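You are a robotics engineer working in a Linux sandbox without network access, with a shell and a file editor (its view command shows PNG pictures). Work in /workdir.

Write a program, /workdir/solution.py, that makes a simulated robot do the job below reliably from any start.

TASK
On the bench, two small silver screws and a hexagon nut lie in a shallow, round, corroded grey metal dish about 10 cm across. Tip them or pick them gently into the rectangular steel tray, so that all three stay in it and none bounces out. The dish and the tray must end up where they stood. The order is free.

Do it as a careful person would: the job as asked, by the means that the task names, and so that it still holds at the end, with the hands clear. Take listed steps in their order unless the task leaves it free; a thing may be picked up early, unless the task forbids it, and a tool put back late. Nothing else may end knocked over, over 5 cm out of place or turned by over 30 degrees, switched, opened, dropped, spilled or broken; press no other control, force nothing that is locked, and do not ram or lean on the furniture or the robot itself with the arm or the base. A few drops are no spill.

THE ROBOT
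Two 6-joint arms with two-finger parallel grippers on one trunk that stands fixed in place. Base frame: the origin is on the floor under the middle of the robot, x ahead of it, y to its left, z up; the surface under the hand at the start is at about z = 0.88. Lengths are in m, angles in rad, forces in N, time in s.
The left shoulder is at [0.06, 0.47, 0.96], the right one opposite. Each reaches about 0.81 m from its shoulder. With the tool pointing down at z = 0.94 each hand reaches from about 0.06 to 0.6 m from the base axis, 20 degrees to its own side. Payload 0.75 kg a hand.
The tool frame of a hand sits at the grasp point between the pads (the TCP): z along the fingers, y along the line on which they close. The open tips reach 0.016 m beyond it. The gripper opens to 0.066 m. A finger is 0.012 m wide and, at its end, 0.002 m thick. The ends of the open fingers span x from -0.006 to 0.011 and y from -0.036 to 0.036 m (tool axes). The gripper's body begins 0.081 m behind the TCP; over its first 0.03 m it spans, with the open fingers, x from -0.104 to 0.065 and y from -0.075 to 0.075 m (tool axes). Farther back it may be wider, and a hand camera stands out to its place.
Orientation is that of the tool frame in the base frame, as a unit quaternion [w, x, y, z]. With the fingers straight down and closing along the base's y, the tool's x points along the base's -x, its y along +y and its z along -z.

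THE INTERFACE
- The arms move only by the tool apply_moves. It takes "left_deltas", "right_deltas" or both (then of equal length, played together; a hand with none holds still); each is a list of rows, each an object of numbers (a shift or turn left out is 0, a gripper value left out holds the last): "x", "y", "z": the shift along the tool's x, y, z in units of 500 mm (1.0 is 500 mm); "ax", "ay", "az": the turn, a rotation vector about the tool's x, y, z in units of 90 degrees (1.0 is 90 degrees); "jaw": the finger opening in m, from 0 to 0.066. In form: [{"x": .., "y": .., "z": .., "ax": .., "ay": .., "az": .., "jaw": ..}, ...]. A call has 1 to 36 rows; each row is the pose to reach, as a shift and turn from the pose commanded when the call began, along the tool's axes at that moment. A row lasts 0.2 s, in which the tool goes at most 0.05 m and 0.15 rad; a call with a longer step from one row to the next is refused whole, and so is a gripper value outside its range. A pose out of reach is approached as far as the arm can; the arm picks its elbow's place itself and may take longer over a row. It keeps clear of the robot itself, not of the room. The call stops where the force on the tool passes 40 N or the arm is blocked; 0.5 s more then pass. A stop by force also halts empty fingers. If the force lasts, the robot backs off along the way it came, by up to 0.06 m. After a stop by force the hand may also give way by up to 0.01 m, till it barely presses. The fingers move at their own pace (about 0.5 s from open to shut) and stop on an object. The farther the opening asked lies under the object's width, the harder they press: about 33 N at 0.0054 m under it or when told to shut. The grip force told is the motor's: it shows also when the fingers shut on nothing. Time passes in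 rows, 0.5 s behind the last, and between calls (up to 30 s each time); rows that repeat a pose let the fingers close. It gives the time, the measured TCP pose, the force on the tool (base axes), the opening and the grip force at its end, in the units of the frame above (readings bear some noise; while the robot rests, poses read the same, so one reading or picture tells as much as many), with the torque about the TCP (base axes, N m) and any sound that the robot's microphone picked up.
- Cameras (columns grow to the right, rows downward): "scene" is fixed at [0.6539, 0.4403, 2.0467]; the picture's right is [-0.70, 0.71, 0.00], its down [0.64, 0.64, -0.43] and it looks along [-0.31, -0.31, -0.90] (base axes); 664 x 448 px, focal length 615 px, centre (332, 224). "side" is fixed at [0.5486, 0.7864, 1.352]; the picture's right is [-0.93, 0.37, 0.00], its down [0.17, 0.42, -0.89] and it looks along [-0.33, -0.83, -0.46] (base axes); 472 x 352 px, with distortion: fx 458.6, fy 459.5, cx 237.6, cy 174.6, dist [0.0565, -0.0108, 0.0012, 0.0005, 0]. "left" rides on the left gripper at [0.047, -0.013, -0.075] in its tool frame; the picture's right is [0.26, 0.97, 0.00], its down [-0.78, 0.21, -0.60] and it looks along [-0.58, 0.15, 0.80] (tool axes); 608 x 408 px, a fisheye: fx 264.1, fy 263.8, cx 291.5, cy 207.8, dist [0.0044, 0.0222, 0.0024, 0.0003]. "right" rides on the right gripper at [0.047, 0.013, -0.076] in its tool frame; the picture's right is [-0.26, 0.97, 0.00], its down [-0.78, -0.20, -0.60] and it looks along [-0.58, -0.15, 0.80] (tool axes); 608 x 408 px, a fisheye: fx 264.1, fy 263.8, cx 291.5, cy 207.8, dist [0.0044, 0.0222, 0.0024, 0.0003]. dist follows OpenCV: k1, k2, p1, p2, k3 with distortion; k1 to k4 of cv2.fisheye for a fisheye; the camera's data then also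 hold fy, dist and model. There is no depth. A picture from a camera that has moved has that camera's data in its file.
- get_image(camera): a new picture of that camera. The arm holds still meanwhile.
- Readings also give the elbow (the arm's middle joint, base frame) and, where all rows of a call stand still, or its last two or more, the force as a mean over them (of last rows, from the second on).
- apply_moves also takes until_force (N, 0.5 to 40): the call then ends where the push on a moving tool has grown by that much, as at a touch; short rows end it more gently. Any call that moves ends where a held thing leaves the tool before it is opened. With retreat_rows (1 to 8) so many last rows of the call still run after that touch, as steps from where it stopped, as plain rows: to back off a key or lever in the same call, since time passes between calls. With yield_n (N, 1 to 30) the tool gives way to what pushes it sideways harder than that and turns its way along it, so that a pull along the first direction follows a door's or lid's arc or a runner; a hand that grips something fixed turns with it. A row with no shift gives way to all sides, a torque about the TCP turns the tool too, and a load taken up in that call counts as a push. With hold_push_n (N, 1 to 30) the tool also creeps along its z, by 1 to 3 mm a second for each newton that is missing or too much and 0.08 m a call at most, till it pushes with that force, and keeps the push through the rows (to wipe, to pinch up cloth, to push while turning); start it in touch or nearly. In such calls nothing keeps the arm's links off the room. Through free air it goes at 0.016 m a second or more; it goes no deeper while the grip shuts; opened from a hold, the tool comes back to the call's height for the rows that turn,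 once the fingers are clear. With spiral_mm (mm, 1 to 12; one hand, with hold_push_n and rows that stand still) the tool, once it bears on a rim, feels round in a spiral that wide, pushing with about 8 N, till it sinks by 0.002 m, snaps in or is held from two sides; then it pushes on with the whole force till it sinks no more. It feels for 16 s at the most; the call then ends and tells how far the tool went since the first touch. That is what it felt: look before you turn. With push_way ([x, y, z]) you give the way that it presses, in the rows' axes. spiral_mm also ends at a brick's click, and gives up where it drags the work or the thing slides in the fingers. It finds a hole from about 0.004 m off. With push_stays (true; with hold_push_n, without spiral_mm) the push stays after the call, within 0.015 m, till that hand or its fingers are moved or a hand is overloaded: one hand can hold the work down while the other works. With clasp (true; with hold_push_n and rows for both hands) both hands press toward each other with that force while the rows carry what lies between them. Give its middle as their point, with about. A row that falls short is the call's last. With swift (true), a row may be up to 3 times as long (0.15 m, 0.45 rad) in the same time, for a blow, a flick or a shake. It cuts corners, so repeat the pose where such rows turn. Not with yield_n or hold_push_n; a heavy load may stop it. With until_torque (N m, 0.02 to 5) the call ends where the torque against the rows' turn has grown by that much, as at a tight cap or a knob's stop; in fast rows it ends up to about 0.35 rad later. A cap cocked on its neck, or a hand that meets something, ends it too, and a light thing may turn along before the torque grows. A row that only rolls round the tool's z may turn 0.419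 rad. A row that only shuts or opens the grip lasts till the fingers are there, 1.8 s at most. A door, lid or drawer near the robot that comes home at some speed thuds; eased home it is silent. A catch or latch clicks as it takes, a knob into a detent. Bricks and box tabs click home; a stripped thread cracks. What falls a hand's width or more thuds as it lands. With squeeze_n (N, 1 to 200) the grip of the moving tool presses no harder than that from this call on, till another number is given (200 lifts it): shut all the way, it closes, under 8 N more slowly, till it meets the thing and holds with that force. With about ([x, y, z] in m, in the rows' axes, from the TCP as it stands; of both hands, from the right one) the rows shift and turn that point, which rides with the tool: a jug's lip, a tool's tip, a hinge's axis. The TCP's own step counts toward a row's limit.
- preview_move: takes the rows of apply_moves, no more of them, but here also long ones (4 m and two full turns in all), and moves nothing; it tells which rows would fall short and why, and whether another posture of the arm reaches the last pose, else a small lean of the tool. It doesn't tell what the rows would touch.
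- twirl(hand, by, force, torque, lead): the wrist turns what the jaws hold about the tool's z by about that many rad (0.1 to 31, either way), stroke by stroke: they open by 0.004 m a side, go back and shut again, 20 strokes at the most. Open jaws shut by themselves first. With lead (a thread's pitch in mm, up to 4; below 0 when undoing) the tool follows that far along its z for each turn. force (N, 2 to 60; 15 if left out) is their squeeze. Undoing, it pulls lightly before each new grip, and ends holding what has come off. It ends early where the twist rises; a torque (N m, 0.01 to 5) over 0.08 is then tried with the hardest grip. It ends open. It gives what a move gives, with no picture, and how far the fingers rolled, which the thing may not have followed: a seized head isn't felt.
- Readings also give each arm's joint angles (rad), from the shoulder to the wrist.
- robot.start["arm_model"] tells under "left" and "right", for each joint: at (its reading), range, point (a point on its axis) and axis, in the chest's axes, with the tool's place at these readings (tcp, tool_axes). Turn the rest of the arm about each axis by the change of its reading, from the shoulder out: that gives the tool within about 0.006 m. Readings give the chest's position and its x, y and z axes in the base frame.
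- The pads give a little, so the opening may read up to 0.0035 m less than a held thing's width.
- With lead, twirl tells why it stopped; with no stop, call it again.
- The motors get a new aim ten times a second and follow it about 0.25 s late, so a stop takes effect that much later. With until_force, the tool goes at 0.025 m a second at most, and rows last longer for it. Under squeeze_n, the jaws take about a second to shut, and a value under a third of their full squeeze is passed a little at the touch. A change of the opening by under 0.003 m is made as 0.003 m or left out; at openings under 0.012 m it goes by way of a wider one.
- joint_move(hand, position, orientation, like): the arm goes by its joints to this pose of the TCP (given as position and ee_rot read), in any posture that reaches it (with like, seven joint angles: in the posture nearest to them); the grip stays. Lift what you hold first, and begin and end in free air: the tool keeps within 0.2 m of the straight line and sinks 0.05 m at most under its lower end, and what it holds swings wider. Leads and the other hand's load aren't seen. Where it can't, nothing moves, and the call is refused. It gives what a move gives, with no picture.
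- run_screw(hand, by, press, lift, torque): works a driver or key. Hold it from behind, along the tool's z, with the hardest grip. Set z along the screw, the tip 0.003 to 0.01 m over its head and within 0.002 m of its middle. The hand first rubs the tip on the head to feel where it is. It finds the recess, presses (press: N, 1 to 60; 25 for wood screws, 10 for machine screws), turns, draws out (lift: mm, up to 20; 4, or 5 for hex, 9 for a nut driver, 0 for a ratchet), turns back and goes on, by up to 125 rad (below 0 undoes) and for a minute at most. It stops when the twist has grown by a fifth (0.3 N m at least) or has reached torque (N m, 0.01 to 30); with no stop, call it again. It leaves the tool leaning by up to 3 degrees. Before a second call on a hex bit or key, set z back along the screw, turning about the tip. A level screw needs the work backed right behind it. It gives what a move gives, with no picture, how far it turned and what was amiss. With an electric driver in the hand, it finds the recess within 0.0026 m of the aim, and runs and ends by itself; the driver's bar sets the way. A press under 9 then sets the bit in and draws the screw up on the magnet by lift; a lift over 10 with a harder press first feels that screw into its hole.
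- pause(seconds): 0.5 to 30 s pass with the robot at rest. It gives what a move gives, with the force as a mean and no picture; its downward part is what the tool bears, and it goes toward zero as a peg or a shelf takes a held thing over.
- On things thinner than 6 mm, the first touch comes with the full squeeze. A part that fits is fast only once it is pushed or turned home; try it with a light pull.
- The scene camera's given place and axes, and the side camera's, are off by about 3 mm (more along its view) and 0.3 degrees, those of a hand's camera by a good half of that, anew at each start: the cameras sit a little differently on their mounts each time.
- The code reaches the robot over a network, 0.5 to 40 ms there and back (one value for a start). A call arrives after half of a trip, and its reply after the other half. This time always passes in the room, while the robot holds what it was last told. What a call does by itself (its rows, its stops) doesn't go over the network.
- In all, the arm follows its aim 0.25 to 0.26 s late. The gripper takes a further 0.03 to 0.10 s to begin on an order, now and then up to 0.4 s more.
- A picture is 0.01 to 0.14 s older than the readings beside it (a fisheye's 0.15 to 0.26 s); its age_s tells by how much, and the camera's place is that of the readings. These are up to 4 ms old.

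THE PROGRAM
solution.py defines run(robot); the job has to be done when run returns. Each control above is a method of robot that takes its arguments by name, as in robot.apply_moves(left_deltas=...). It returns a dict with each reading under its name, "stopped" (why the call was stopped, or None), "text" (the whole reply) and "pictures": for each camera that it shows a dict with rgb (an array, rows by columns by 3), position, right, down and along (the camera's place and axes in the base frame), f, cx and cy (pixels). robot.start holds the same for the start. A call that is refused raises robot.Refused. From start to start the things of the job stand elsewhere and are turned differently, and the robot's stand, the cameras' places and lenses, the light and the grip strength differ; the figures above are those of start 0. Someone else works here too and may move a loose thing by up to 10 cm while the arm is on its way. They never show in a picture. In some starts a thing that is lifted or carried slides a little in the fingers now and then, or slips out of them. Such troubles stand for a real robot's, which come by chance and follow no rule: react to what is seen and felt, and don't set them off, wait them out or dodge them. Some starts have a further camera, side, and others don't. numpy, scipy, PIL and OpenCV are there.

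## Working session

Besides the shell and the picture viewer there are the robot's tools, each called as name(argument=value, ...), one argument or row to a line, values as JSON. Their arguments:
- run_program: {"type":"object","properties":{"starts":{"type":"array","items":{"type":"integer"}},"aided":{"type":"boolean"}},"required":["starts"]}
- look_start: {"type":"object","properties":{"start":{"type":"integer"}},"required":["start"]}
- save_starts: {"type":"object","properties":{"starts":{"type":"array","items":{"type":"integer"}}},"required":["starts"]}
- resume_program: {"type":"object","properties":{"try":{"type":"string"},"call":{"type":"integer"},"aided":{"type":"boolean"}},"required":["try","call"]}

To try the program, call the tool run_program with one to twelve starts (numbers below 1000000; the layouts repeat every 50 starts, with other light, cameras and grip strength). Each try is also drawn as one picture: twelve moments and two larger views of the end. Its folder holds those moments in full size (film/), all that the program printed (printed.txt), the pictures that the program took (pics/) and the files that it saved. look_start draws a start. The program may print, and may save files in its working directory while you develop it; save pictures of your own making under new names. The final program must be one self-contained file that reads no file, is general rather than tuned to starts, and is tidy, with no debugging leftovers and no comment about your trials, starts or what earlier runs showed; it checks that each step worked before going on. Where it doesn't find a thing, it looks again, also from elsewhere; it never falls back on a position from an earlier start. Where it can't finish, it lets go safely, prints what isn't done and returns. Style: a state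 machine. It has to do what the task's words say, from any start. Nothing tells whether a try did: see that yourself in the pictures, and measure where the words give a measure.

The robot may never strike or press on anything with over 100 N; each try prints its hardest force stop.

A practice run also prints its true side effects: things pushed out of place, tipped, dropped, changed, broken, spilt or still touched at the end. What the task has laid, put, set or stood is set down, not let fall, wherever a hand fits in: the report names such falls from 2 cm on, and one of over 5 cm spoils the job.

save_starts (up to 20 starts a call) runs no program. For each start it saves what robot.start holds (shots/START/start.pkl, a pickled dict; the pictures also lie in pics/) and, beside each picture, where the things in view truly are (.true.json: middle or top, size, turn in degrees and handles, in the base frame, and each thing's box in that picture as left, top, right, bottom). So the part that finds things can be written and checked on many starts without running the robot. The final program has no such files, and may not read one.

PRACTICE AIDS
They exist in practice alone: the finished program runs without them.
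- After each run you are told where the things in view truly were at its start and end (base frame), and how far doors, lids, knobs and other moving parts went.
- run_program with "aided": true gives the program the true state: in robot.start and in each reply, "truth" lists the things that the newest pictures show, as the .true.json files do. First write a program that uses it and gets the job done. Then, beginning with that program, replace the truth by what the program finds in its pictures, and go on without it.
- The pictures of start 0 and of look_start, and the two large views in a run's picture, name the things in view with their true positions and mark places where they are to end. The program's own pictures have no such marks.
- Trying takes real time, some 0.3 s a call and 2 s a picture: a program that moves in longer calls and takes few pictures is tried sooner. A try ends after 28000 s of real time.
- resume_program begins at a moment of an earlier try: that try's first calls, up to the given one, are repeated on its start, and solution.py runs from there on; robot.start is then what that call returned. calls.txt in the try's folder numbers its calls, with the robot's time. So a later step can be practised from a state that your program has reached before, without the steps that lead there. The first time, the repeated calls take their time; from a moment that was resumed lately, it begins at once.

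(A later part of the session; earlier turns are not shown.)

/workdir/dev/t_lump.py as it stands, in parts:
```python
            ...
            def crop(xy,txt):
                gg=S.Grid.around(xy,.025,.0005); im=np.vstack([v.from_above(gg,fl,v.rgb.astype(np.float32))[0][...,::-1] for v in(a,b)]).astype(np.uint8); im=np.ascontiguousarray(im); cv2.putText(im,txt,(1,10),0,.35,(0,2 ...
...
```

run_program(
  starts=[40,41,42,43,44,45,46,47,48,49],
)

```text
start 40: the program ran to its end; ended at 121 s after 74 calls; force stops 0; side effects: none; picture: runs/021_start40/film.png
truly, at the start (base frame, m): loose screw middle [0.437, -0.003, 0.896], turned -90.0 degrees; steel parts tray middle [0.343, 0.146, 0.891], turned -102.0 degrees; loose screw middle [0.418, -0.057, 0.896], turned 129.0 degrees; large nut middle [0.455, -0.04, 0.896], turned -90.0 degrees; corroded end plate middle [0.43, -0.03, 0.886], turned -90.0 degrees; shaft nut middle [0.615, 0.03, 1.026], turned -70.0 degrees; ribbed pulley middle [0.615, 0.03, 1.017], turned -70.0 degrees; fitted regulator middle [0.591, 0.25, 1.022], turned -90.0 degrees; bright rotor middle [0.613, -0.11, 0.929], turned -90.0 degrees; pulley-up alternator middle [0.615, 0.03, 0.956], turned -70.0 degrees; regulator screw middle [0.601, 0.273, 1.009], turned -90.0 degrees; upper right drawer middle [0.391, -0.198, 0.736], slid to 0.0 (shut 0.0, open 0.32); rusty rotor middle [0.613, -0.23, 0.929], turned -90.0 degrees; clean alternator middle [0.62, 0.25, 0.956], turned -90.0 degrees; upper middle drawer middle [0.391, 0.327, 0.736], slid to 0.0 (shut 0.0, open 0.32)
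truly, at the end (base frame, m): loose screw middle [0.352, 0.185, 0.888], turned -103.0 degrees; steel parts tray middle [0.345, 0.148, 0.891], turned -102.0 degrees; loose screw middle [0.345, 0.148, 0.888], turned 147.0 degrees; large nut middle [0.334, 0.111, 0.888], turned -53.0 degrees; vice handle middle [0.66, -0.615, 0.942], turned to 2160.0 degrees (shut 0.0, open 6480.0)
truly, parts that move: upper right drawer slides from 0 (shut) to 320 (open) mm: 0 at the start, 0 to 0 on the way, 0 at the end; upper middle drawer slides from 0 (shut) to 320 (open) mm: 0 at the start, 0 to 0 on the way, 0 at the end; vice handle turns from 0 (shut) to 6480 (open) degrees: 2160 at the start, 2160 to 2160 on the way, 2160 at the end; vice jaw slides from 0 (shut) to 90 (open) mm: 30 at the start, 30 to 30 on the way, 30 at the end; lower right drawer slides from 0 (shut) to 320 (open) mm: 0 at the start, 0 to 0 on the way, 0 at the end; lower middle drawer slides from 0 (shut) to 320 (open) mm: 0 at the start, 0 to 0 on the way, 0 at the end
Done: both screws and the nut lie in the tray.

start 41: the program ran to its end; ended at 133 s after 77 calls; force stops 0; side effects: none; picture: runs/021_start41/film.png
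truly, at the start (base frame, m): loose screw middle [0.437, -0.003, 0.896], turned -90.0 degrees; steel parts tray middle [0.45, 0.249, 0.891], turned 76.0 degrees; loose screw middle [0.418, -0.057, 0.896], turned 129.0 degrees; large nut middle [0.455, -0.04, 0.896], turned -90.0 degrees; corroded end plate middle [0.43, -0.03, 0.886], turned -90.0 degrees; fitted regulator middle [0.591, 0.25, 1.022], turned -90.0 degrees; regulator screw middle [0.601, 0.226, 1.009], turned -90.0 degrees; shaft nut middle [0.615, 0.03, 1.026], turned -70.0 degrees; ribbed pulley middle [0.615, 0.03, 1.017], turned -70.0 degrees; regulator screw middle [0.601, 0.273, 1.009], turned -90.0 degrees; upper right drawer middle [0.391, -0.198, 0.736], slid to 0.0 (shut 0.0, open 0.32); bright rotor middle [0.613, -0.11, 0.929], turned -90.0 degrees; pulley-up alternator middle [0.615, 0.03, 0.956], turned -70.0 degrees; clean alternator middle [0.62, 0.25, 0.956], turned -90.0 degrees; rusty rotor middle [0.613, -0.23, 0.929], turned -90.0 degrees; upper middle drawer middle [0.391, 0.327, 0.736], slid to 0.0 (shut 0.0, open 0.32)
truly, at the end (base frame, m): loose screw middle [0.451, 0.249, 0.888], turned -84.0 degrees; steel parts tray middle [0.45, 0.249, 0.891], turned 76.0 degrees; loose screw middle [0.461, 0.288, 0.888], turned -152.0 degrees; large nut middle [0.441, 0.214, 0.888], turned -34.0 degrees; vice handle middle [0.66, -0.615, 0.942], turned to 2160.0 degrees (shut 0.0, open 6480.0)
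truly, parts that move: upper right drawer slides from 0 (shut) to 320 (open) mm: 0 at the start, 0 to 0 on the way, 0 at the end; upper middle drawer slides from 0 (shut) to 320 (open) mm: 0 at the start, 0 to 0 on the way, 0 at the end; vice handle turns from 0 (shut) to 6480 (open) degrees: 2160 at the start, 2160 to 2160 on the way, 2160 at the end; lower middle drawer slides from 0 (shut) to 320 (open) mm: 0 at the start, 0 to 0 on the way, 0 at the end; lower right drawer slides from 0 (shut) to 320 (open) mm: 0 at the start, 0 to 0 on the way, 0 at the end
Done: both screws and the nut lie in the tray.

start 42: the program ran to its end; ended at 131 s after 74 calls; force stops 0; side effects: none; picture: runs/021_start42/film.png
truly, at the start (base frame, m): loose screw middle [0.437, 0.047, 0.896], turned -90.0 degrees; steel parts tray middle [0.333, 0.251, 0.891], turned 53.0 degrees; loose screw middle [0.418, -0.007, 0.896], turned 129.0 degrees; large nut middle [0.455, 0.01, 0.896], turned -90.0 degrees; fitted regulator middle [0.591, 0.3, 1.022], turned -90.0 degrees; regulator screw middle [0.601, 0.323, 1.009], turned -90.0 degrees; regulator screw middle [0.601, 0.276, 1.009], turned -90.0 degrees; corroded end plate middle [0.43, 0.02, 0.886], turned -90.0 degrees; clean alternator middle [0.62, 0.3, 0.956], turned -90.0 degrees; shaft nut middle [0.615, 0.08, 1.026], turned -70.0 degrees; ribbed pulley middle [0.615, 0.08, 1.017], turned -70.0 degrees; pulley-up alternator middle [0.615, 0.08, 0.956], turned -70.0 degrees; upper middle drawer middle [0.391, 0.377, 0.736], slid to 0.0 (shut 0.0, open 0.32); upper right drawer middle [0.391, -0.148, 0.736], slid to 0.0 (shut 0.0, open 0.32); bright rotor middle [0.613, -0.06, 0.929],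 turned -90.0 degrees; rusty rotor middle [0.613, -0.18, 0.929], turned -90.0 degrees
truly, at the end (base frame, m): loose screw middle [0.311, 0.222, 0.888], turned -101.0 degrees; steel parts tray middle [0.333, 0.251, 0.891], turned 53.0 degrees; loose screw middle [0.334, 0.251, 0.888], turned 159.0 degrees; large nut middle [0.357, 0.282, 0.888], turned -75.0 degrees; sealed white parts bag middle [0.508, 0.713, 0.904]; vice handle middle [0.66, -0.566, 0.942], turned to 2160.0 degrees (shut 0.0, open 6480.0)
truly, parts that move: upper middle drawer slides from 0 (shut) to 320 (open) mm: 0 at the start, 0 to 0 on the way, 0 at the end; upper right drawer slides from 0 (shut) to 320 (open) mm: 0 at the start, 0 to 0 on the way, 0 at the end; vice handle turns from 0 (shut) to 6480 (open) degrees: 2160 at the start, 2160 to 2160 on the way, 2160 at the end; lower right drawer slides from 0 (shut) to 320 (open) mm: 0 at the start, 0 to 0 on the way, 0 at the end; lower middle drawer slides from 0 (shut) to 320 (open) mm: 0 at the start, 0 to 0 on the way, 0 at the end
Done: both screws and the nut lie in the tray.

start 43: the program ran to its end; ended at 130 s after 76 calls; force stops 0; side effects: none; picture: runs/021_start43/film.png
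truly, at the start (base frame, m): loose screw middle [0.487, -0.053, 0.896], turned -90.0 degrees; steel parts tray middle [0.398, 0.142, 0.891], turned -111.0 degrees; loose screw middle [0.468, -0.107, 0.896], turned 129.0 degrees; large nut middle [0.505, -0.09, 0.896], turned -90.0 degrees; corroded end plate middle [0.48, -0.08, 0.886], turned -90.0 degrees; fitted regulator middle [0.641, 0.2, 1.022], turned -90.0 degrees; shaft nut middle [0.665, -0.02, 1.026], turned -70.0 degrees; ribbed pulley middle [0.665, -0.02, 1.017], turned -70.0 degrees; pulley-up alternator middle [0.665, -0.02, 0.956], turned -70.0 degrees; upper right drawer middle [0.441, -0.248, 0.736], slid to 0.0 (shut 0.0, open 0.32); clean alternator middle [0.67, 0.2, 0.956], turned -90.0 degrees; upper middle drawer middle [0.441, 0.277, 0.736], slid to 0.0 (shut 0.0, open 0.32); bright rotor middle [0.663, -0.16, 0.929], turned -90.0 degrees
truly, at the end (base frame, m): loose screw middle [0.398, 0.144, 0.888], turned -65.0 degrees; steel parts tray middle [0.398, 0.142, 0.891], turned -111.0 degrees; loose screw middle [0.412, 0.18, 0.888], turned 113.0 degrees; large nut middle [0.386, 0.11, 0.888], turned -78.0 degrees; black screwdriver middle [0.464, 0.644, 0.892], turned -35.0 degrees; T-handle wrench middle [0.439, 0.787, 0.887], turned -90.0 degrees; sealed white parts bag middle [0.558, 0.613, 0.904]; cross-peen hammer middle [0.36, 0.815, 0.894], turned -102.0 degrees; stubby screwdriver middle [0.418, 0.98, 0.897], turned -99.0 degrees
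truly, parts that move: upper right drawer slides from 0 (shut) to 320 (open) mm: 0 at the start, 0 to 0 on the way, 0 at the end; upper middle drawer slides from 0 (shut) to 320 (open) mm: 0 at the start, 0 to 0 on the way, 0 at the end; red case latch turns from 0 (shut) to 80 (open) degrees: 0 at the start, 0 to 0 on the way, 0 at the end; lower right drawer slides from 0 (shut) to 320 (open) mm: 0 at the start, 0 to 0 on the way, 0 at the end; lower middle drawer slides from 0 (shut) to 320 (open) mm: 0 at the start, 0 to 0 on the way, 0 at the end
Done: both screws and the nut lie in the tray.

start 44: the program ran to its end; ended at 127 s after 75 calls; force stops 0; side effects: none; picture: runs/021_start44/film.png
truly, at the start (base frame, m): loose screw middle [0.487, -0.003, 0.896], turned -90.0 degrees; steel parts tray middle [0.473, 0.211, 0.891], turned -178.0 degrees; loose screw middle [0.468, -0.057, 0.896], turned 129.0 degrees; large nut middle [0.505, -0.04, 0.896], turned -90.0 degrees; corroded end plate middle [0.48, -0.03, 0.886], turned -90.0 degrees; fitted regulator middle [0.641, 0.25, 1.022], turned -90.0 degrees; regulator screw middle [0.651, 0.273, 1.009], turned -90.0 degrees; shaft nut middle [0.665, 0.03, 1.026], turned -70.0 degrees; upper right drawer middle [0.441, -0.198, 0.736], slid to 0.0 (shut 0.0, open 0.32); ribbed pulley middle [0.665, 0.03, 1.017], turned -70.0 degrees; clean alternator middle [0.67, 0.25, 0.956], turned -90.0 degrees; pulley-up alternator middle [0.665, 0.03, 0.956], turned -70.0 degrees; bright rotor middle [0.663, -0.11, 0.929], turned -90.0 degrees; upper middle drawer middle [0.441, 0.327, 0.736], slid to 0.0 (shut 0.0, open 0.32)
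truly, at the end (base frame, m): loose screw middle [0.435, 0.21, 0.888], turned -41.0 degrees; steel parts tray middle [0.473, 0.211, 0.891], turned -178.0 degrees; loose screw middle [0.471, 0.212, 0.888], turned 167.0 degrees; large nut middle [0.507, 0.214, 0.888], turned -90.0 degrees
truly, parts that move: upper right drawer slides from 0 (shut) to 320 (open) mm: 0 at the start, 0 to 0 on the way, 0 at the end; upper middle drawer slides from 0 (shut) to 320 (open) mm: 0 at the start, 0 to 0 on the way, 0 at the end; lower right drawer slides from 0 (shut) to 320 (open) mm: 0 at the start, 0 to 0 on the way, 0 at the end; lower middle drawer slides from 0 (shut) to 320 (open) mm: 0 at the start, 0 to 0 on the way, 0 at the end
Done: both screws and the nut lie in the tray.

start 45: the program ran to its end; ended at 130 s after 74 calls; force stops 0; side effects: none; picture: runs/021_start45/film.png
truly, at the start (base frame, m): loose screw middle [0.437, -0.003, 0.896], turned -90.0 degrees; steel parts tray middle [0.336, 0.255, 0.891], turned -84.0 degrees; loose screw middle [0.418, -0.057, 0.896], turned 129.0 degrees; large nut middle [0.455, -0.04, 0.896], turned -90.0 degrees; corroded end plate middle [0.43, -0.03, 0.886], turned -90.0 degrees; shaft nut middle [0.615, 0.03, 1.026], turned -70.0 degrees; ribbed pulley middle [0.615, 0.03, 1.017], turned -70.0 degrees; fitted regulator middle [0.591, 0.25, 1.022], turned -90.0 degrees; pulley-up alternator middle [0.615, 0.03, 0.956], turned -70.0 degrees; bright rotor middle [0.613, -0.11, 0.929], turned -90.0 degrees; upper right drawer middle [0.391, -0.198, 0.736], slid to 0.0 (shut 0.0, open 0.32); rusty rotor middle [0.613, -0.23, 0.929], turned -90.0 degrees; clean alternator middle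 [0.62, 0.25, 0.956], turned -90.0 degrees
truly, at the end (base frame, m): loose screw middle [0.329, 0.293, 0.888], turned -90.0 degrees; steel parts tray middle [0.333, 0.253, 0.891], turned -84.0 degrees; loose screw middle [0.335, 0.255, 0.888], turned 161.0 degrees; large nut middle [0.337, 0.219, 0.888], turned -47.0 degrees; black screwdriver middle [0.413, 0.694, 0.892], turned -35.0 degrees; sealed white parts bag middle [0.508, 0.663, 0.904]; T-handle wrench middle [0.389, 0.837, 0.887], turned -90.0 degrees; cross-peen hammer middle [0.31, 0.865, 0.894], turned -102.0 degrees; red case latch middle [0.581, 0.824, 0.909], turned to 0.0 degrees (shut 0.0, open 80.0); vice handle middle [0.66, -0.615, 0.942], turned to 2160.0 degrees (shut 0.0, open 6480.0); vice jaw middle [0.66, -0.528, 0.958], slid to 0.03 (shut 0.0, open 0.09)
truly, parts that move: upper right drawer slides from 0 (shut) to 320 (open) mm: 0 at the start, 0 to 0 on the way, 0 at the end; vice handle turns from 0 (shut) to 6480 (open) degrees: 2160 at the start, 2160 to 2160 on the way, 2160 at the end; vice jaw slides from 0 (shut) to 90 (open) mm: 30 at the start, 30 to 30 on the way, 30 at the end; red case latch turns from 0 (shut) to 80 (open) degrees: 0 at the start, 0 to 0 on the way, 0 at the end; upper middle drawer slides from 0 (shut) to 320 (open) mm: 0 at the start, 0 to 0 on the way, 0 at the end; lower right drawer slides from 0 (shut) to 320 (open) mm: 0 at the start, 0 to 0 on the way, 0 at the end; lower middle drawer slides from 0 (shut) to 320 (open) mm: 0 at the start, 0 to 0 on the way, 0 at the end
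Done: both screws and the nut lie in the tray.

start 46: the program ran to its end; ended at 136 s after 80 calls; force stops 0; side effects: none; picture: runs/021_start46/film.png
truly, at the start (base frame, m): loose screw middle [0.487, -0.003, 0.896], turned -90.0 degrees; steel parts tray middle [0.41, 0.239, 0.891], turned -149.0 degrees; loose screw middle [0.468, -0.057, 0.896], turned 129.0 degrees; large nut middle [0.505, -0.04, 0.896], turned -90.0 degrees; corroded end plate middle [0.48, -0.03, 0.886], turned -90.0 degrees; fitted regulator middle [0.641, 0.25, 1.022], turned -90.0 degrees; regulator screw middle [0.651, 0.273, 1.009], turned -90.0 degrees; upper right drawer middle [0.441, -0.198, 0.736], slid to 0.0 (shut 0.0, open 0.32); shaft nut middle [0.665, 0.03, 1.026], turned -70.0 degrees; ribbed pulley middle [0.665, 0.03, 1.017], turned -70.0 degrees; clean alternator middle [0.67, 0.25, 0.956], turned -90.0 degrees; pulley-up alternator middle [0.665, 0.03, 0.956], turned -70.0 degrees; bright rotor middle [0.663, -0.11, 0.929], turned -90.0 degrees; upper middle drawer middle [0.441, 0.327, 0.736], slid to 0.0 (shut 0.0, open 0.32); rusty rotor middle [0.663, -0.23, 0.929], turned -90.0 degrees
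truly, at the end (base frame, m): loose screw middle [0.371, 0.225, 0.888], turned -29.0 degrees; steel parts tray middle [0.41, 0.239, 0.891], turned -149.0 degrees; loose screw middle [0.409, 0.237, 0.888], turned 166.0 degrees; large nut middle [0.442, 0.255, 0.888], turned -73.0 degrees
truly, parts that move: upper right drawer slides from 0 (shut) to 320 (open) mm: 0 at the start, 0 to 0 on the way, 0 at the end; upper middle drawer slides from 0 (shut) to 320 (open) mm: 0 at the start, 0 to 0 on the way, 0 at the end; lower middle drawer slides from 0 (shut) to 320 (open) mm: 0 at the start, 0 to 0 on the way, 0 at the end; lower right drawer slides from 0 (shut) to 320 (open) mm: 0 at the start, 0 to 0 on the way, 0 at the end
Done: both screws and the nut lie in the tray.

start 47: the program ran to its end; ended at 133 s after 76 calls; force stops 0; side effects: none; picture: runs/021_start47/film.png
truly, at the start (base frame, m): loose screw middle [0.487, 0.047, 0.896], turned -90.0 degrees; steel parts tray middle [0.449, 0.261, 0.891], turned 130.0 degrees; loose screw middle [0.468, -0.007, 0.896], turned 129.0 degrees; large nut middle [0.505, 0.01, 0.896], turned -90.0 degrees; corroded end plate middle [0.48, 0.02, 0.886], turned -90.0 degrees; fitted regulator middle [0.641, 0.3, 1.022], turned -90.0 degrees; regulator screw middle [0.651, 0.276, 1.009], turned -90.0 degrees; shaft nut middle [0.665, 0.08, 1.026], turned -70.0 degrees; ribbed pulley middle [0.665, 0.08, 1.017], turned -70.0 degrees; regulator screw middle [0.651, 0.323, 1.009], turned -90.0 degrees; pulley-up alternator middle [0.665, 0.08, 0.956], turned -70.0 degrees; upper right drawer middle [0.441, -0.148, 0.736], slid to 0.0 (shut 0.0, open 0.32); clean alternator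 middle [0.67, 0.3, 0.956], turned -90.0 degrees; bright rotor middle [0.663, -0.06, 0.929], turned -90.0 degrees; upper middle drawer middle [0.441, 0.377, 0.736], slid to 0.0 (shut 0.0, open 0.32); rusty rotor middle [0.663, -0.18, 0.929], turned -90.0 degrees
truly, at the end (base frame, m): loose screw middle [0.423, 0.291, 0.888], turned -48.0 degrees; steel parts tray middle [0.449, 0.261, 0.891], turned 130.0 degrees; loose screw middle [0.45, 0.262, 0.888], turned 171.0 degrees; large nut middle [0.474, 0.233, 0.888], turned -77.0 degrees; black screwdriver middle [0.464, 0.744, 0.892], turned -35.0 degrees; sealed white parts bag middle [0.558, 0.713, 0.904]; T-handle wrench middle [0.439, 0.887, 0.887], turned -90.0 degrees
truly, parts that move: upper right drawer slides from 0 (shut) to 320 (open) mm: 0 at the start, 0 to 0 on the way, 0 at the end; upper middle drawer slides from 0 (shut) to 320 (open) mm: 0 at the start, 0 to 0 on the way, 0 at the end; lower middle drawer slides from 0 (shut) to 320 (open) mm: 0 at the start, 0 to 0 on the way, 0 at the end; lower right drawer slides from 0 (shut) to 320 (open) mm: 0 at the start, 0 to 0 on the way, 0 at the end
Done: both screws and the nut lie in the tray.

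start 48: the program ran to its end; ended at 144 s after 80 calls; force stops 0; side effects: none; picture: runs/021_start48/film.png
truly, at the start (base frame, m): loose screw middle [0.437, -0.053, 0.896], turned -90.0 degrees; steel parts tray middle [0.436, 0.248, 0.891], turned -109.0 degrees; loose screw middle [0.418, -0.107, 0.896], turned 129.0 degrees; large nut middle [0.455, -0.09, 0.896], turned -90.0 degrees; corroded end plate middle [0.43, -0.08, 0.886], turned -90.0 degrees; fitted regulator middle [0.591, 0.2, 1.022], turned -90.0 degrees; shaft nut middle [0.615, -0.02, 1.026], turned -70.0 degrees; bright rotor middle [0.613, -0.16, 0.929], turned -90.0 degrees; ribbed pulley middle [0.615, -0.02, 1.017], turned -70.0 degrees; regulator screw middle [0.601, 0.176, 1.009], turned -90.0 degrees; rusty rotor middle [0.613, -0.28, 0.929], turned -90.0 degrees; regulator screw middle [0.601, 0.223, 1.009], turned -90.0 degrees; pulley-up alternator middle [0.615, -0.02, 0.956], turned -70.0 degrees; upper right drawer middle [0.391, -0.248, 0.736], slid to 0.0 (shut 0.0, open 0.32); clean alternator middle [0.62, 0.2, 0.956], turned -90.0 degrees; upper middle drawer middle [0.391, 0.277, 0.736], slid to 0.0 (shut 0.0, open 0.32)
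truly, at the end (base frame, m): loose screw middle [0.446, 0.283, 0.888], turned -26.0 degrees; steel parts tray middle [0.436, 0.248, 0.891], turned -109.0 degrees; loose screw middle [0.442, 0.26, 0.888], turned 135.0 degrees; large nut middle [0.421, 0.215, 0.888], turned -49.0 degrees; sealed white parts bag middle [0.508, 0.613, 0.904]; vice jaw middle [0.66, -0.578, 0.958], slid to 0.03 (shut 0.0, open 0.09); vice handle middle [0.66, -0.665, 0.942], turned to 2160.0 degrees (shut 0.0, open 6480.0)
truly, parts that move: upper right drawer slides from 0 (shut) to 320 (open) mm: 0 at the start, 0 to 0 on the way, 0 at the end; upper middle drawer slides from 0 (shut) to 320 (open) mm: 0 at the start, 0 to 0 on the way, 0 at the end; vice jaw slides from 0 (shut) to 90 (open) mm: 30 at the start, 30 to 30 on the way, 30 at the end; vice handle turns from 0 (shut) to 6480 (open) degrees: 2160 at the start, 2160 to 2160 on the way, 2160 at the end; red case latch turns from 0 (shut) to 80 (open) degrees: 0 at the start, 0 to 0 on the way, 0 at the end; lower middle drawer slides from 0 (shut) to 320 (open) mm: 0 at the start, 0 to 0 on the way, 0 at the end; lower right drawer slides from 0 (shut) to 320 (open) mm: 0 at the start, 0 to 0 on the way, 0 at the end
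Done: both screws and the nut lie in the tray.

start 49: the program ran to its end; ended at 133 s after 74 calls; force stops 0; side effects: none; picture: runs/021_start49/film.png
truly, at the start (base frame, m): loose screw middle [0.437, -0.003, 0.896], turned -90.0 degrees; steel parts tray middle [0.405, 0.289, 0.891], turned -21.0 degrees; loose screw middle [0.418, -0.057, 0.896], turned 129.0 degrees; large nut middle [0.455, -0.04, 0.896], turned -90.0 degrees; corroded end plate middle [0.43, -0.03, 0.886], turned -90.0 degrees; fitted regulator middle [0.591, 0.25, 1.022], turned -90.0 degrees; regulator screw middle [0.601, 0.226, 1.009], turned -90.0 degrees; regulator screw middle [0.601, 0.273, 1.009], turned -90.0 degrees; shaft nut middle [0.615, 0.03, 1.026], turned -70.0 degrees; clean alternator middle [0.62, 0.25, 0.956], turned -90.0 degrees; ribbed pulley middle [0.615, 0.03, 1.017], turned -70.0 degrees; pulley-up alternator middle [0.615, 0.03, 0.956], turned -70.0 degrees; bright rotor middle [0.613, -0.11, 0.929], turned -90.0 degrees; upper right drawer middle [0.391, -0.198, 0.736], slid to 0.0 (shut 0.0, open 0.32); upper middle drawer middle [0.391, 0.327, 0.736], slid to 0.0 (shut 0.0, open 0.32); rusty rotor middle [0.613, -0.23, 0.929], turned -90.0 degrees
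truly, at the end (base frame, m): loose screw middle [0.406, 0.289, 0.888], turned -50.0 degrees; steel parts tray middle [0.405, 0.289, 0.891], turned -21.0 degrees; loose screw middle [0.44, 0.275, 0.888], turned 170.0 degrees; large nut middle [0.371, 0.303, 0.888], turned -29.0 degrees; black screwdriver middle [0.413, 0.694, 0.892], turned -35.0 degrees; T-handle wrench middle [0.389, 0.837, 0.887], turned -90.0 degrees; sealed white parts bag middle [0.508, 0.663, 0.904]; cross-peen hammer middle [0.31, 0.865, 0.894], turned -102.0 degrees; vice handle middle [0.66, -0.615, 0.942], turned to 2160.0 degrees (shut 0.0, open 6480.0)
truly, parts that move: upper right drawer slides from 0 (shut) to 320 (open) mm: 0 at the start, 0 to 0 on the way, 0 at the end; upper middle drawer slides from 0 (shut) to 320 (open) mm: 0 at the start, 0 to 0 on the way, 0 at the end; vice handle turns from 0 (shut) to 6480 (open) degrees: 2160 at the start, 2160 to 2160 on the way, 2160 at the end; lower middle drawer slides from 0 (shut) to 320 (open) mm: 0 at the start, 0 to 0 on the way, 0 at the end; lower right drawer slides from 0 (shut) to 320 (open) mm: 0 at the start, 0 to 0 on the way, 0 at the end
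Done: both screws and the nut lie in the tray.
```

```bash
cd /workdir && python3 - <<'E'
import numpy as np
D={
40:((.343,.146),(.345,.148,-102),[(.352,.185),(.345,.148),(.334,.111)]),
41:((.45,.249),(.45,.249,76),[(.451,.249),(.461,.288),(.441,.214)]),
42:((.333,.251),(.333,.251,53),[(.311,.222),(.334,.251),(.357,.282)]),
43:((.398,.142),(.398,.142,-111),[(.398,.144),(.412,.18),(.386,.11)]),
44:((.473,.211),(.473,.211,-178),[(.435,.21),(.471,.212),(.507,.214)]),
45:((.336,.255),(.333,.253,-84),[(.329,.293),(.335,.255),(.337,.219)]),
46:((.41,.239),(.41,.239,-149),[(.371,.225),(.409,.237),(.442,.255)]),
47:((.449,.261),(.449,.261,130),[(.423,.291),(.45,.262),(.474,.233)]),
48:((.436,.248),(.436,.248,-109),[(.446,.283),(.442,.26),(.421,.215)]),
49:((.405,.289),(.405,.289,-21),[(.406,.289),(.44,.275),(.371,.303)]),
}
for s,(t0,t,P) in D.items():
    a=np.radians(t[2]);R=np.array([[np.cos(a),np.sin(a)],[-np.sin(a),np.cos(a)]])
    q=[(R@(np.array(p)-t[:2])*1000).round().astype(int).tolist() for p in P]
    print(s,'tray moved %.1f mm'%(1000*np.hypot(t0[0]-t[0],t0[1]-t[1])),q, all(abs(x)<75 and abs(y)<50 for x,y in q))
E
for s in 40 41 42 43 44 45 46 47 48 49; do echo "== $s"; cat runs/021_start$s/printed.txt | cut -c1-200; grep -i -c -E "slip|left the tool|thud|leaves" runs/021_start$s/calls.txt; done; ls runs/021_start48 runs/021_start48/film
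```

```text
40 tray moved 2.8 mm [[-38, -1], [0, 0], [38, -3]] True
41 tray moved 0.0 mm [[0, -1], [41, -1], [-36, 0]] True
42 tray moved 0.0 mm [[-36, 0], [1, -1], [39, -1]] True
43 tray moved 0.0 mm [[-2, -1], [-40, -1], [34, 0]] True
44 tray moved 0.0 mm [[38, 0], [2, -1], [-34, -2]] True
45 tray moved 3.6 mm [[-40, 0], [-2, 2], [34, 0]] True
46 tray moved 0.0 mm [[41, -8], [2, 1], [-36, 3]] True
47 tray moved 0.0 mm [[40, 1], [0, -1], [-38, -1]] True
48 tray moved 0.0 mm [[-36, -2], [-13, 2], [36, -3]] True
49 tray moved 0.0 mm [[1, 0], [38, -1], [-37, 1]] True
== 40
Done: both screws and the nut lie in the tray.
0
== 41
Done: both screws and the nut lie in the tray.
0
== 42
Done: both screws and the nut lie in the tray.
0
== 43
Done: both screws and the nut lie in the tray.
0
== 44
Done: both screws and the nut lie in the tray.
0
== 45
Done: both screws and the nut lie in the tray.
0
== 46
Done: both screws and the nut lie in the tray.
0
== 47
Done: both screws and the nut lie in the tray.
0
== 48
Done: both screws and the nut lie in the tray.
0
== 49
Done: both screws and the nut lie in the tray.
0
runs/021_start48:
calls.txt
film
film.png
pics
printed.txt
solution.py

runs/021_start48/film:
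00_0s.png
01_5s.png
02_21s.png
03_35s.png
04_46s.png
05_62s.png
06_78s.png
07_93s.png
08_106s.png
09_119s.png
10_134s.png
11_144s.png
```

View /workdir/runs/021_start48/film.png

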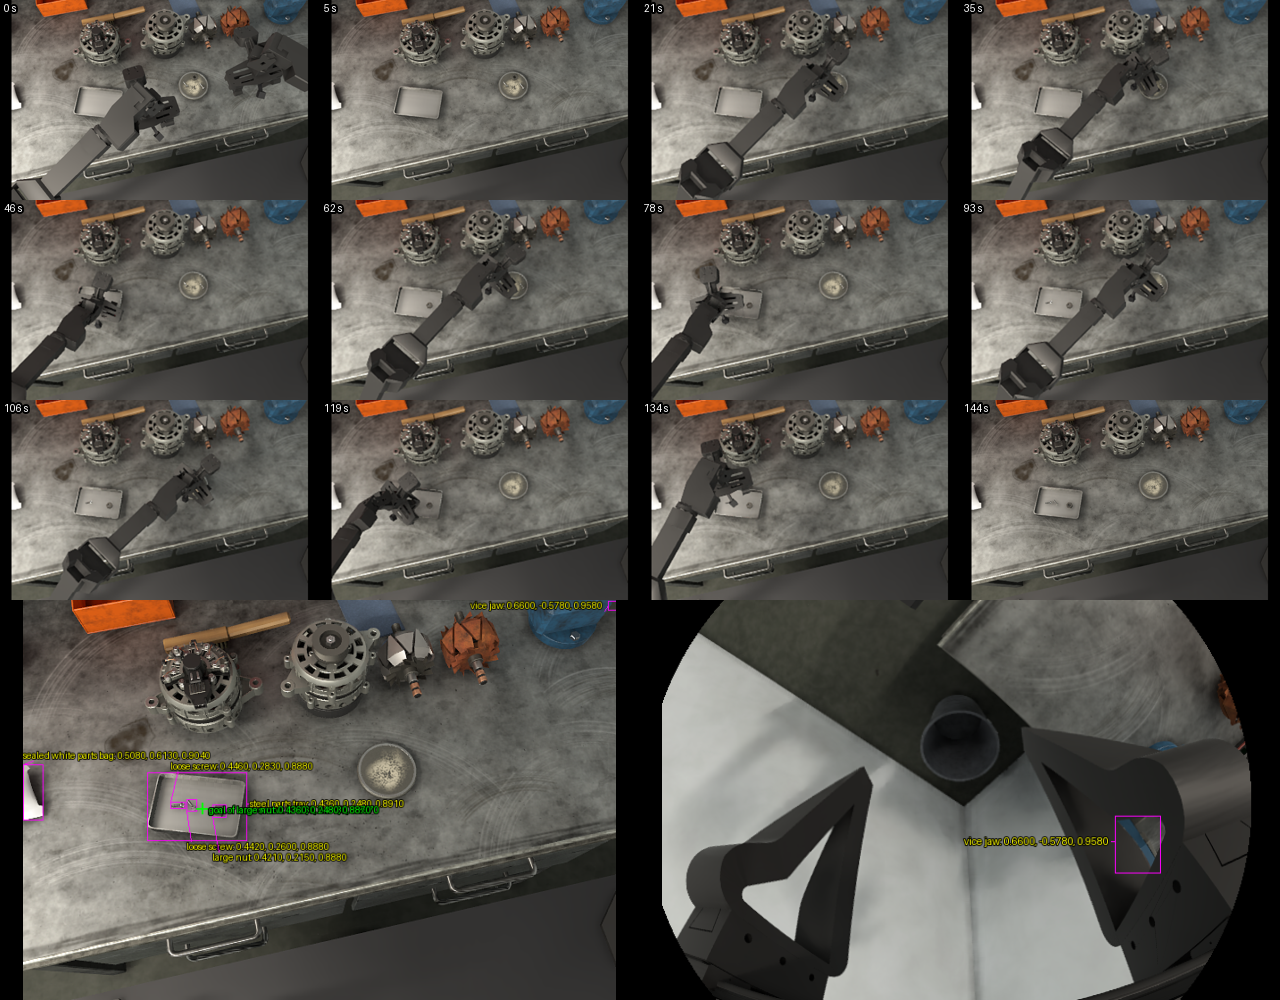

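```bash
cd /workdir && python3 - <<'E'
from PIL import Image, ImageDraw
import glob
W,H=400,270
sheet=Image.new('RGB',(4*W,5*H))
for i,s in enumerate(range(40,50)):
    fs=sorted(glob.glob(f'runs/021_start{s}/film/*.png'))
    for j,f in enumerate((fs[1],fs[-1])):
        im=Image.open(f).convert('RGB')
        w,h=im.size
        im=im.crop((int(w*.15),int(h*.22),int(w*.85),int(h*.92))).resize((W,H),Image.LANCZOS)
        ImageDraw.Draw(im).text((4,4),f'{s} '+f.split('/')[-1],fill=(255,255,0))
        sheet.paste(im,(((i%2)*2+j)*W,(i//2)*H))
sheet.save('/tmp/ends_40_49.png')
E
for s in 48 46; do echo "== $s"; cut -c1-110 runs/021_start$s/calls.txt; done
```

```text
== 48
1 2.5 s joint_move
2 5.2 s joint_move
3 5.3 s get_image
4 13.2 s joint_move
5 14.3 s apply_moves
6 15.4 s pause
7 15.4 s get_image
8 21.2 s apply_moves
9 22.3 s pause
10 22.3 s get_image
11 26.1 s apply_moves
12 27.2 s pause
13 27.2 s get_image
14 29.4 s apply_moves
15 31.0 s apply_moves
16 32.0 s apply_moves
17 34.8 s apply_moves
18 36.3 s apply_moves
19 40.5 s apply_moves
20 41.5 s pause
21 41.6 s get_image
22 43.6 s apply_moves
23 44.9 s apply_moves
24 46.3 s apply_moves
25 48.0 s apply_moves
26 50.0 s apply_moves
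27 51.0 s pause
28 51.1 s get_image
29 56.5 s apply_moves
30 57.5 s pause
31 57.5 s get_image
32 61.2 s apply_moves
33 62.3 s pause
34 62.3 s get_image
35 64.4 s apply_moves
36 66.2 s apply_moves
37 67.3 s apply_moves
38 68.3 s apply_moves
39 71.0 s apply_moves
40 72.6 s apply_moves
41 76.9 s apply_moves
42 78.0 s pause
43 78.0 s get_image
44 80.0 s apply_moves
45 81.4 s apply_moves
46 82.7 s apply_moves
47 84.5 s apply_moves
48 86.9 s apply_moves
49 87.9 s pause
50 87.9 s get_image
51 93.4 s apply_moves
52 94.4 s pause
53 94.5 s get_image
54 98.3 s apply_moves
55 99.3 s pause
56 99.3 s get_image
57 101.5 s apply_moves
58 103.3 s apply_moves
59 104.4 s apply_moves
60 105.6 s apply_moves
61 106.5 s apply_moves
62 110.1 s apply_moves
63 111.6 s apply_moves
64 116.2 s apply_moves
65 117.2 s pause
66 117.3 s get_image
67 119.5 s apply_moves
68 120.8 s apply_moves
69 122.2 s apply_moves
70 123.9 s apply_moves
71 126.7 s apply_moves
72 127.7 s pause
73 127.8 s get_image
74 132.5 s apply_moves
75 133.6 s pause
76 133.6 s get_image
77 139.6 s apply_moves
78 140.6 s pause
79 140.6 s get_image
80 144.4 s joint_move
== 46
1 2.7 s joint_move
2 5.2 s joint_move
3 5.2 s get_image
4 11.6 s joint_move
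5 12.8 s apply_moves
6 13.8 s pause
7 13.8 s get_image
8 18.9 s apply_moves
9 19.9 s pause
10 19.9 s get_image
11 23.8 s apply_moves
12 24.8 s pause
13 24.8 s get_image
14 27.2 s apply_moves
15 28.7 s apply_moves
16 29.9 s apply_moves
17 31.0 s apply_moves
18 32.1 s apply_moves
19 33.5 s apply_moves
20 34.6 s apply_moves
21 35.7 s apply_moves
22 36.6 s apply_moves
23 39.4 s apply_moves
24 41.0 s apply_moves
25 45.1 s apply_moves
26 46.2 s pause
27 46.2 s get_image
28 48.7 s apply_moves
29 50.0 s apply_moves
30 51.3 s apply_moves
31 53.0 s apply_moves
32 55.2 s apply_moves
33 56.2 s pause
34 56.2 s get_image
35 61.4 s apply_moves
36 62.4 s pause
37 62.4 s get_image
38 66.3 s apply_moves
39 67.3 s pause
40 67.3 s get_image
41 69.3 s apply_moves
42 71.3 s apply_moves
43 72.2 s apply_moves
44 74.8 s apply_moves
45 76.8 s apply_moves
46 81.0 s apply_moves
47 82.0 s pause
48 82.0 s get_image
49 84.2 s apply_moves
50 85.7 s apply_moves
51 87.0 s apply_moves
52 88.8 s apply_moves
53 90.7 s apply_moves
54 91.8 s pause
55 91.8 s get_image
56 97.0 s apply_moves
57 98.0 s pause
58 98.0 s get_image
59 101.6 s apply_moves
60 102.6 s pause
61 102.6 s get_image
62 104.5 s apply_moves
63 106.1 s apply_moves
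64 107.0 s apply_moves
65 109.7 s apply_moves
66 111.8 s apply_moves
67 115.8 s apply_moves
68 116.8 s pause
69 116.8 s get_image
70 119.2 s apply_moves
71 120.4 s apply_moves
72 121.5 s apply_moves
73 123.2 s apply_moves
74 125.0 s apply_moves
75 126.0 s pause
76 126.0 s get_image
77 131.1 s apply_moves
78 132.1 s pause
79 132.2 s get_image
80 135.8 s joint_move
```

View /tmp/ends_40_49.png

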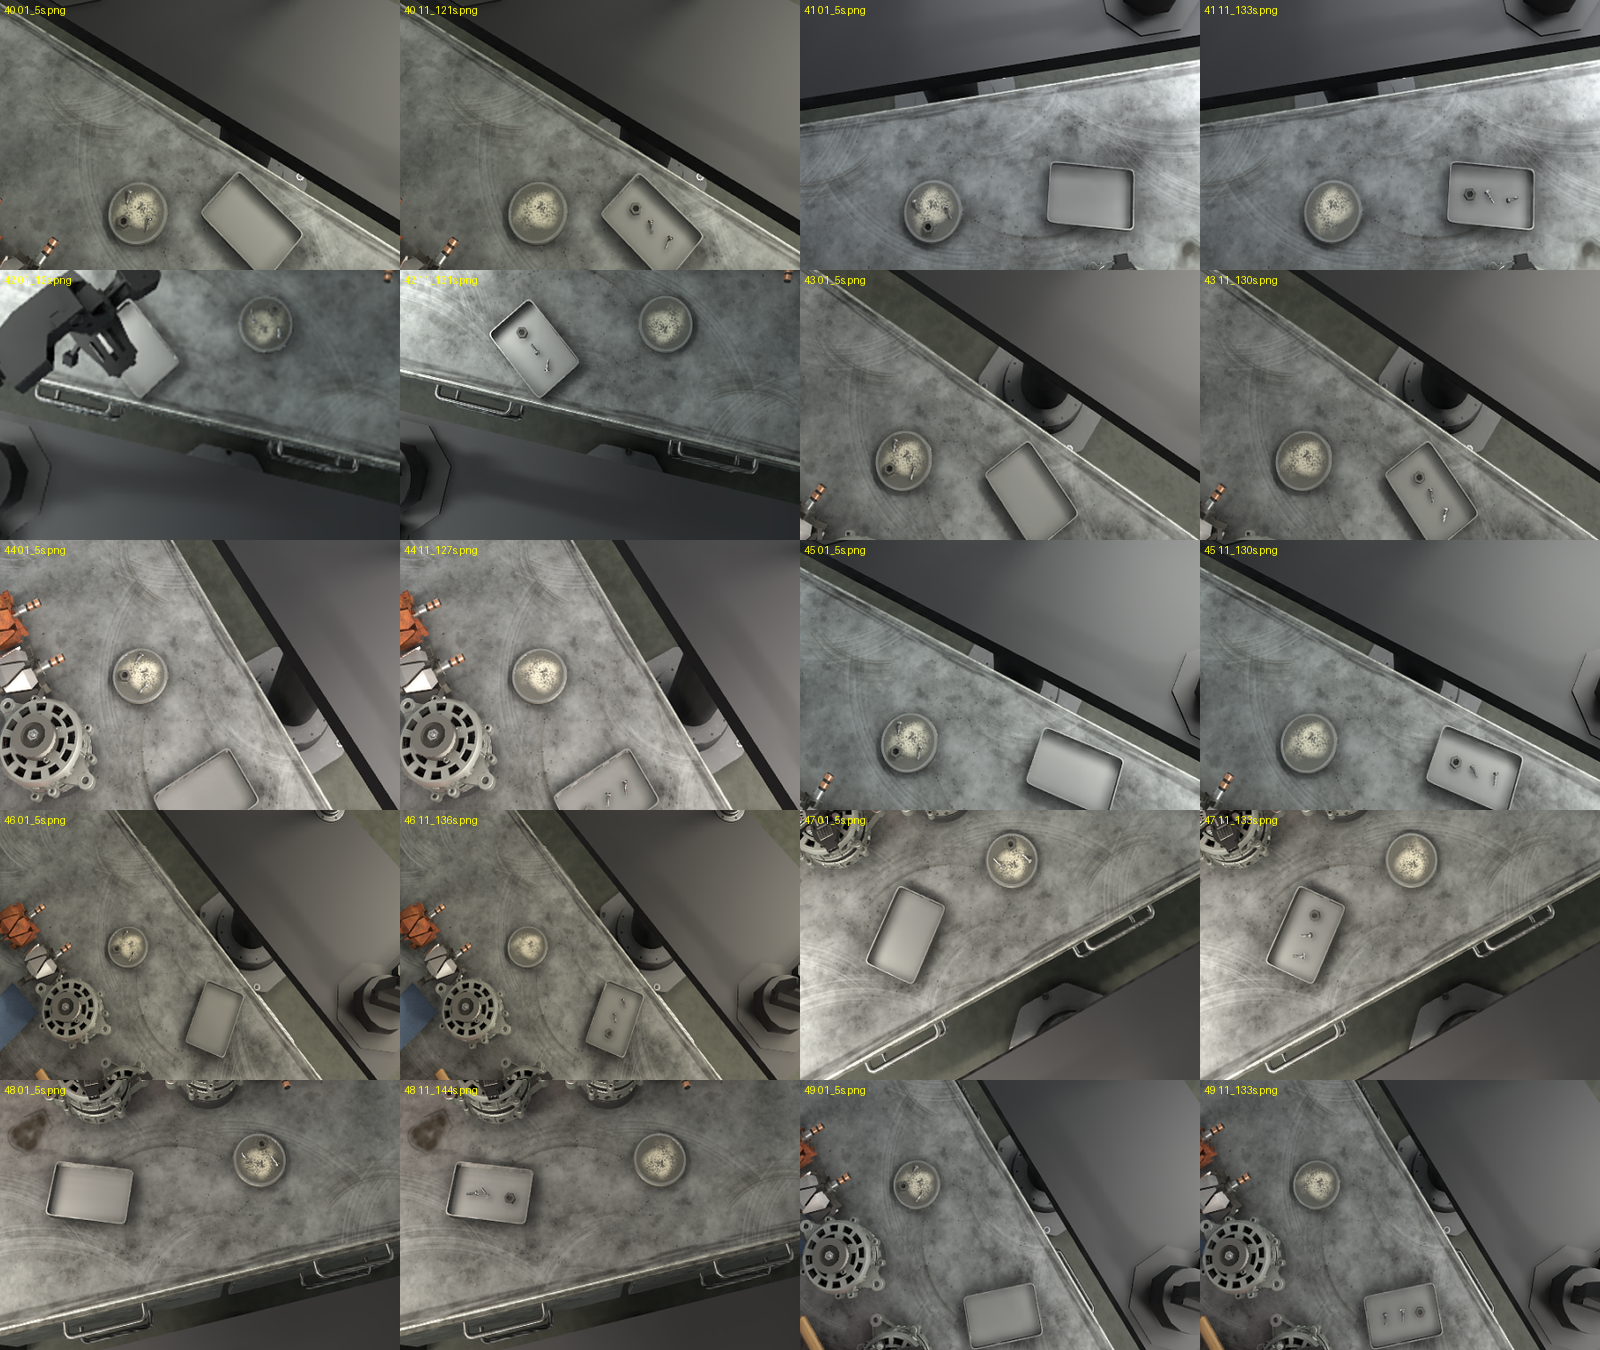

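```bash
cd /workdir && for s in 40 41 42 43 44 45 46 47 48 49; do echo "$s images $(grep -c get_image runs/021_start$s/calls.txt) joint_moves $(grep -c joint_move runs/021_start$s/calls.txt) $(md5sum < runs/021_start$s/solution.py)"; done; md5sum solution.py; ls runs | grep -E '^01[89]' | tr '\n' ' '; for d in runs/018_* runs/019_*; do echo "$d $(wc -l < $d/calls.txt) $(grep -c get_image $d/calls.txt) $(md5sum < $d/solution.py | cut -c1-6)"; done
```

```text
40 images 15 joint_moves 4 264fa38ca521093ac75ea28aba850a6a  -
41 images 15 joint_moves 4 264fa38ca521093ac75ea28aba850a6a  -
42 images 15 joint_moves 4 264fa38ca521093ac75ea28aba850a6a  -
43 images 15 joint_moves 4 264fa38ca521093ac75ea28aba850a6a  -
44 images 15 joint_moves 4 264fa38ca521093ac75ea28aba850a6a  -
45 images 15 joint_moves 4 264fa38ca521093ac75ea28aba850a6a  -
46 images 15 joint_moves 4 264fa38ca521093ac75ea28aba850a6a  -
47 images 15 joint_moves 4 264fa38ca521093ac75ea28aba850a6a  -
48 images 16 joint_moves 4 264fa38ca521093ac75ea28aba850a6a  -
49 images 15 joint_moves 4 264fa38ca521093ac75ea28aba850a6a  -
264fa38ca521093ac75ea28aba850a6a  solution.py
018_start160 018_start161 018_start162 018_start163 018_start164 018_start167 018_start168 018_start169 018_start170 018_start171 018_start172 018_start173 019_start174 019_start175 019_start176 019_start177 019_start178 019_start179 019_start180 019_start181 019_start182 019_start183 019_start184 019_start185 runs/018_start160 74 15 264fa3
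runs/018_start161 74 15 264fa3
runs/018_start162 74 15 264fa3
runs/018_start163 74 15 264fa3
runs/018_start164 74 15 264fa3
runs/018_start167 76 15 264fa3
runs/018_start168 74 15 264fa3
runs/018_start169 74 15 264fa3
runs/018_start170 74 15 264fa3
runs/018_start171 173 42 264fa3
runs/018_start172 121 27 264fa3
runs/018_start173 74 15 264fa3
runs/019_start174 74 15 264fa3
runs/019_start175 74 15 264fa3
runs/019_start176 76 15 264fa3
runs/019_start177 121 27 264fa3
runs/019_start178 74 15 264fa3
runs/019_start179 75 15 264fa3
runs/019_start180 74 15 264fa3
runs/019_start181 74 15 264fa3
runs/019_start182 74 15 264fa3
runs/019_start183 74 15 264fa3
runs/019_start184 78 15 264fa3
runs/019_start185 74 15 264fa3
```

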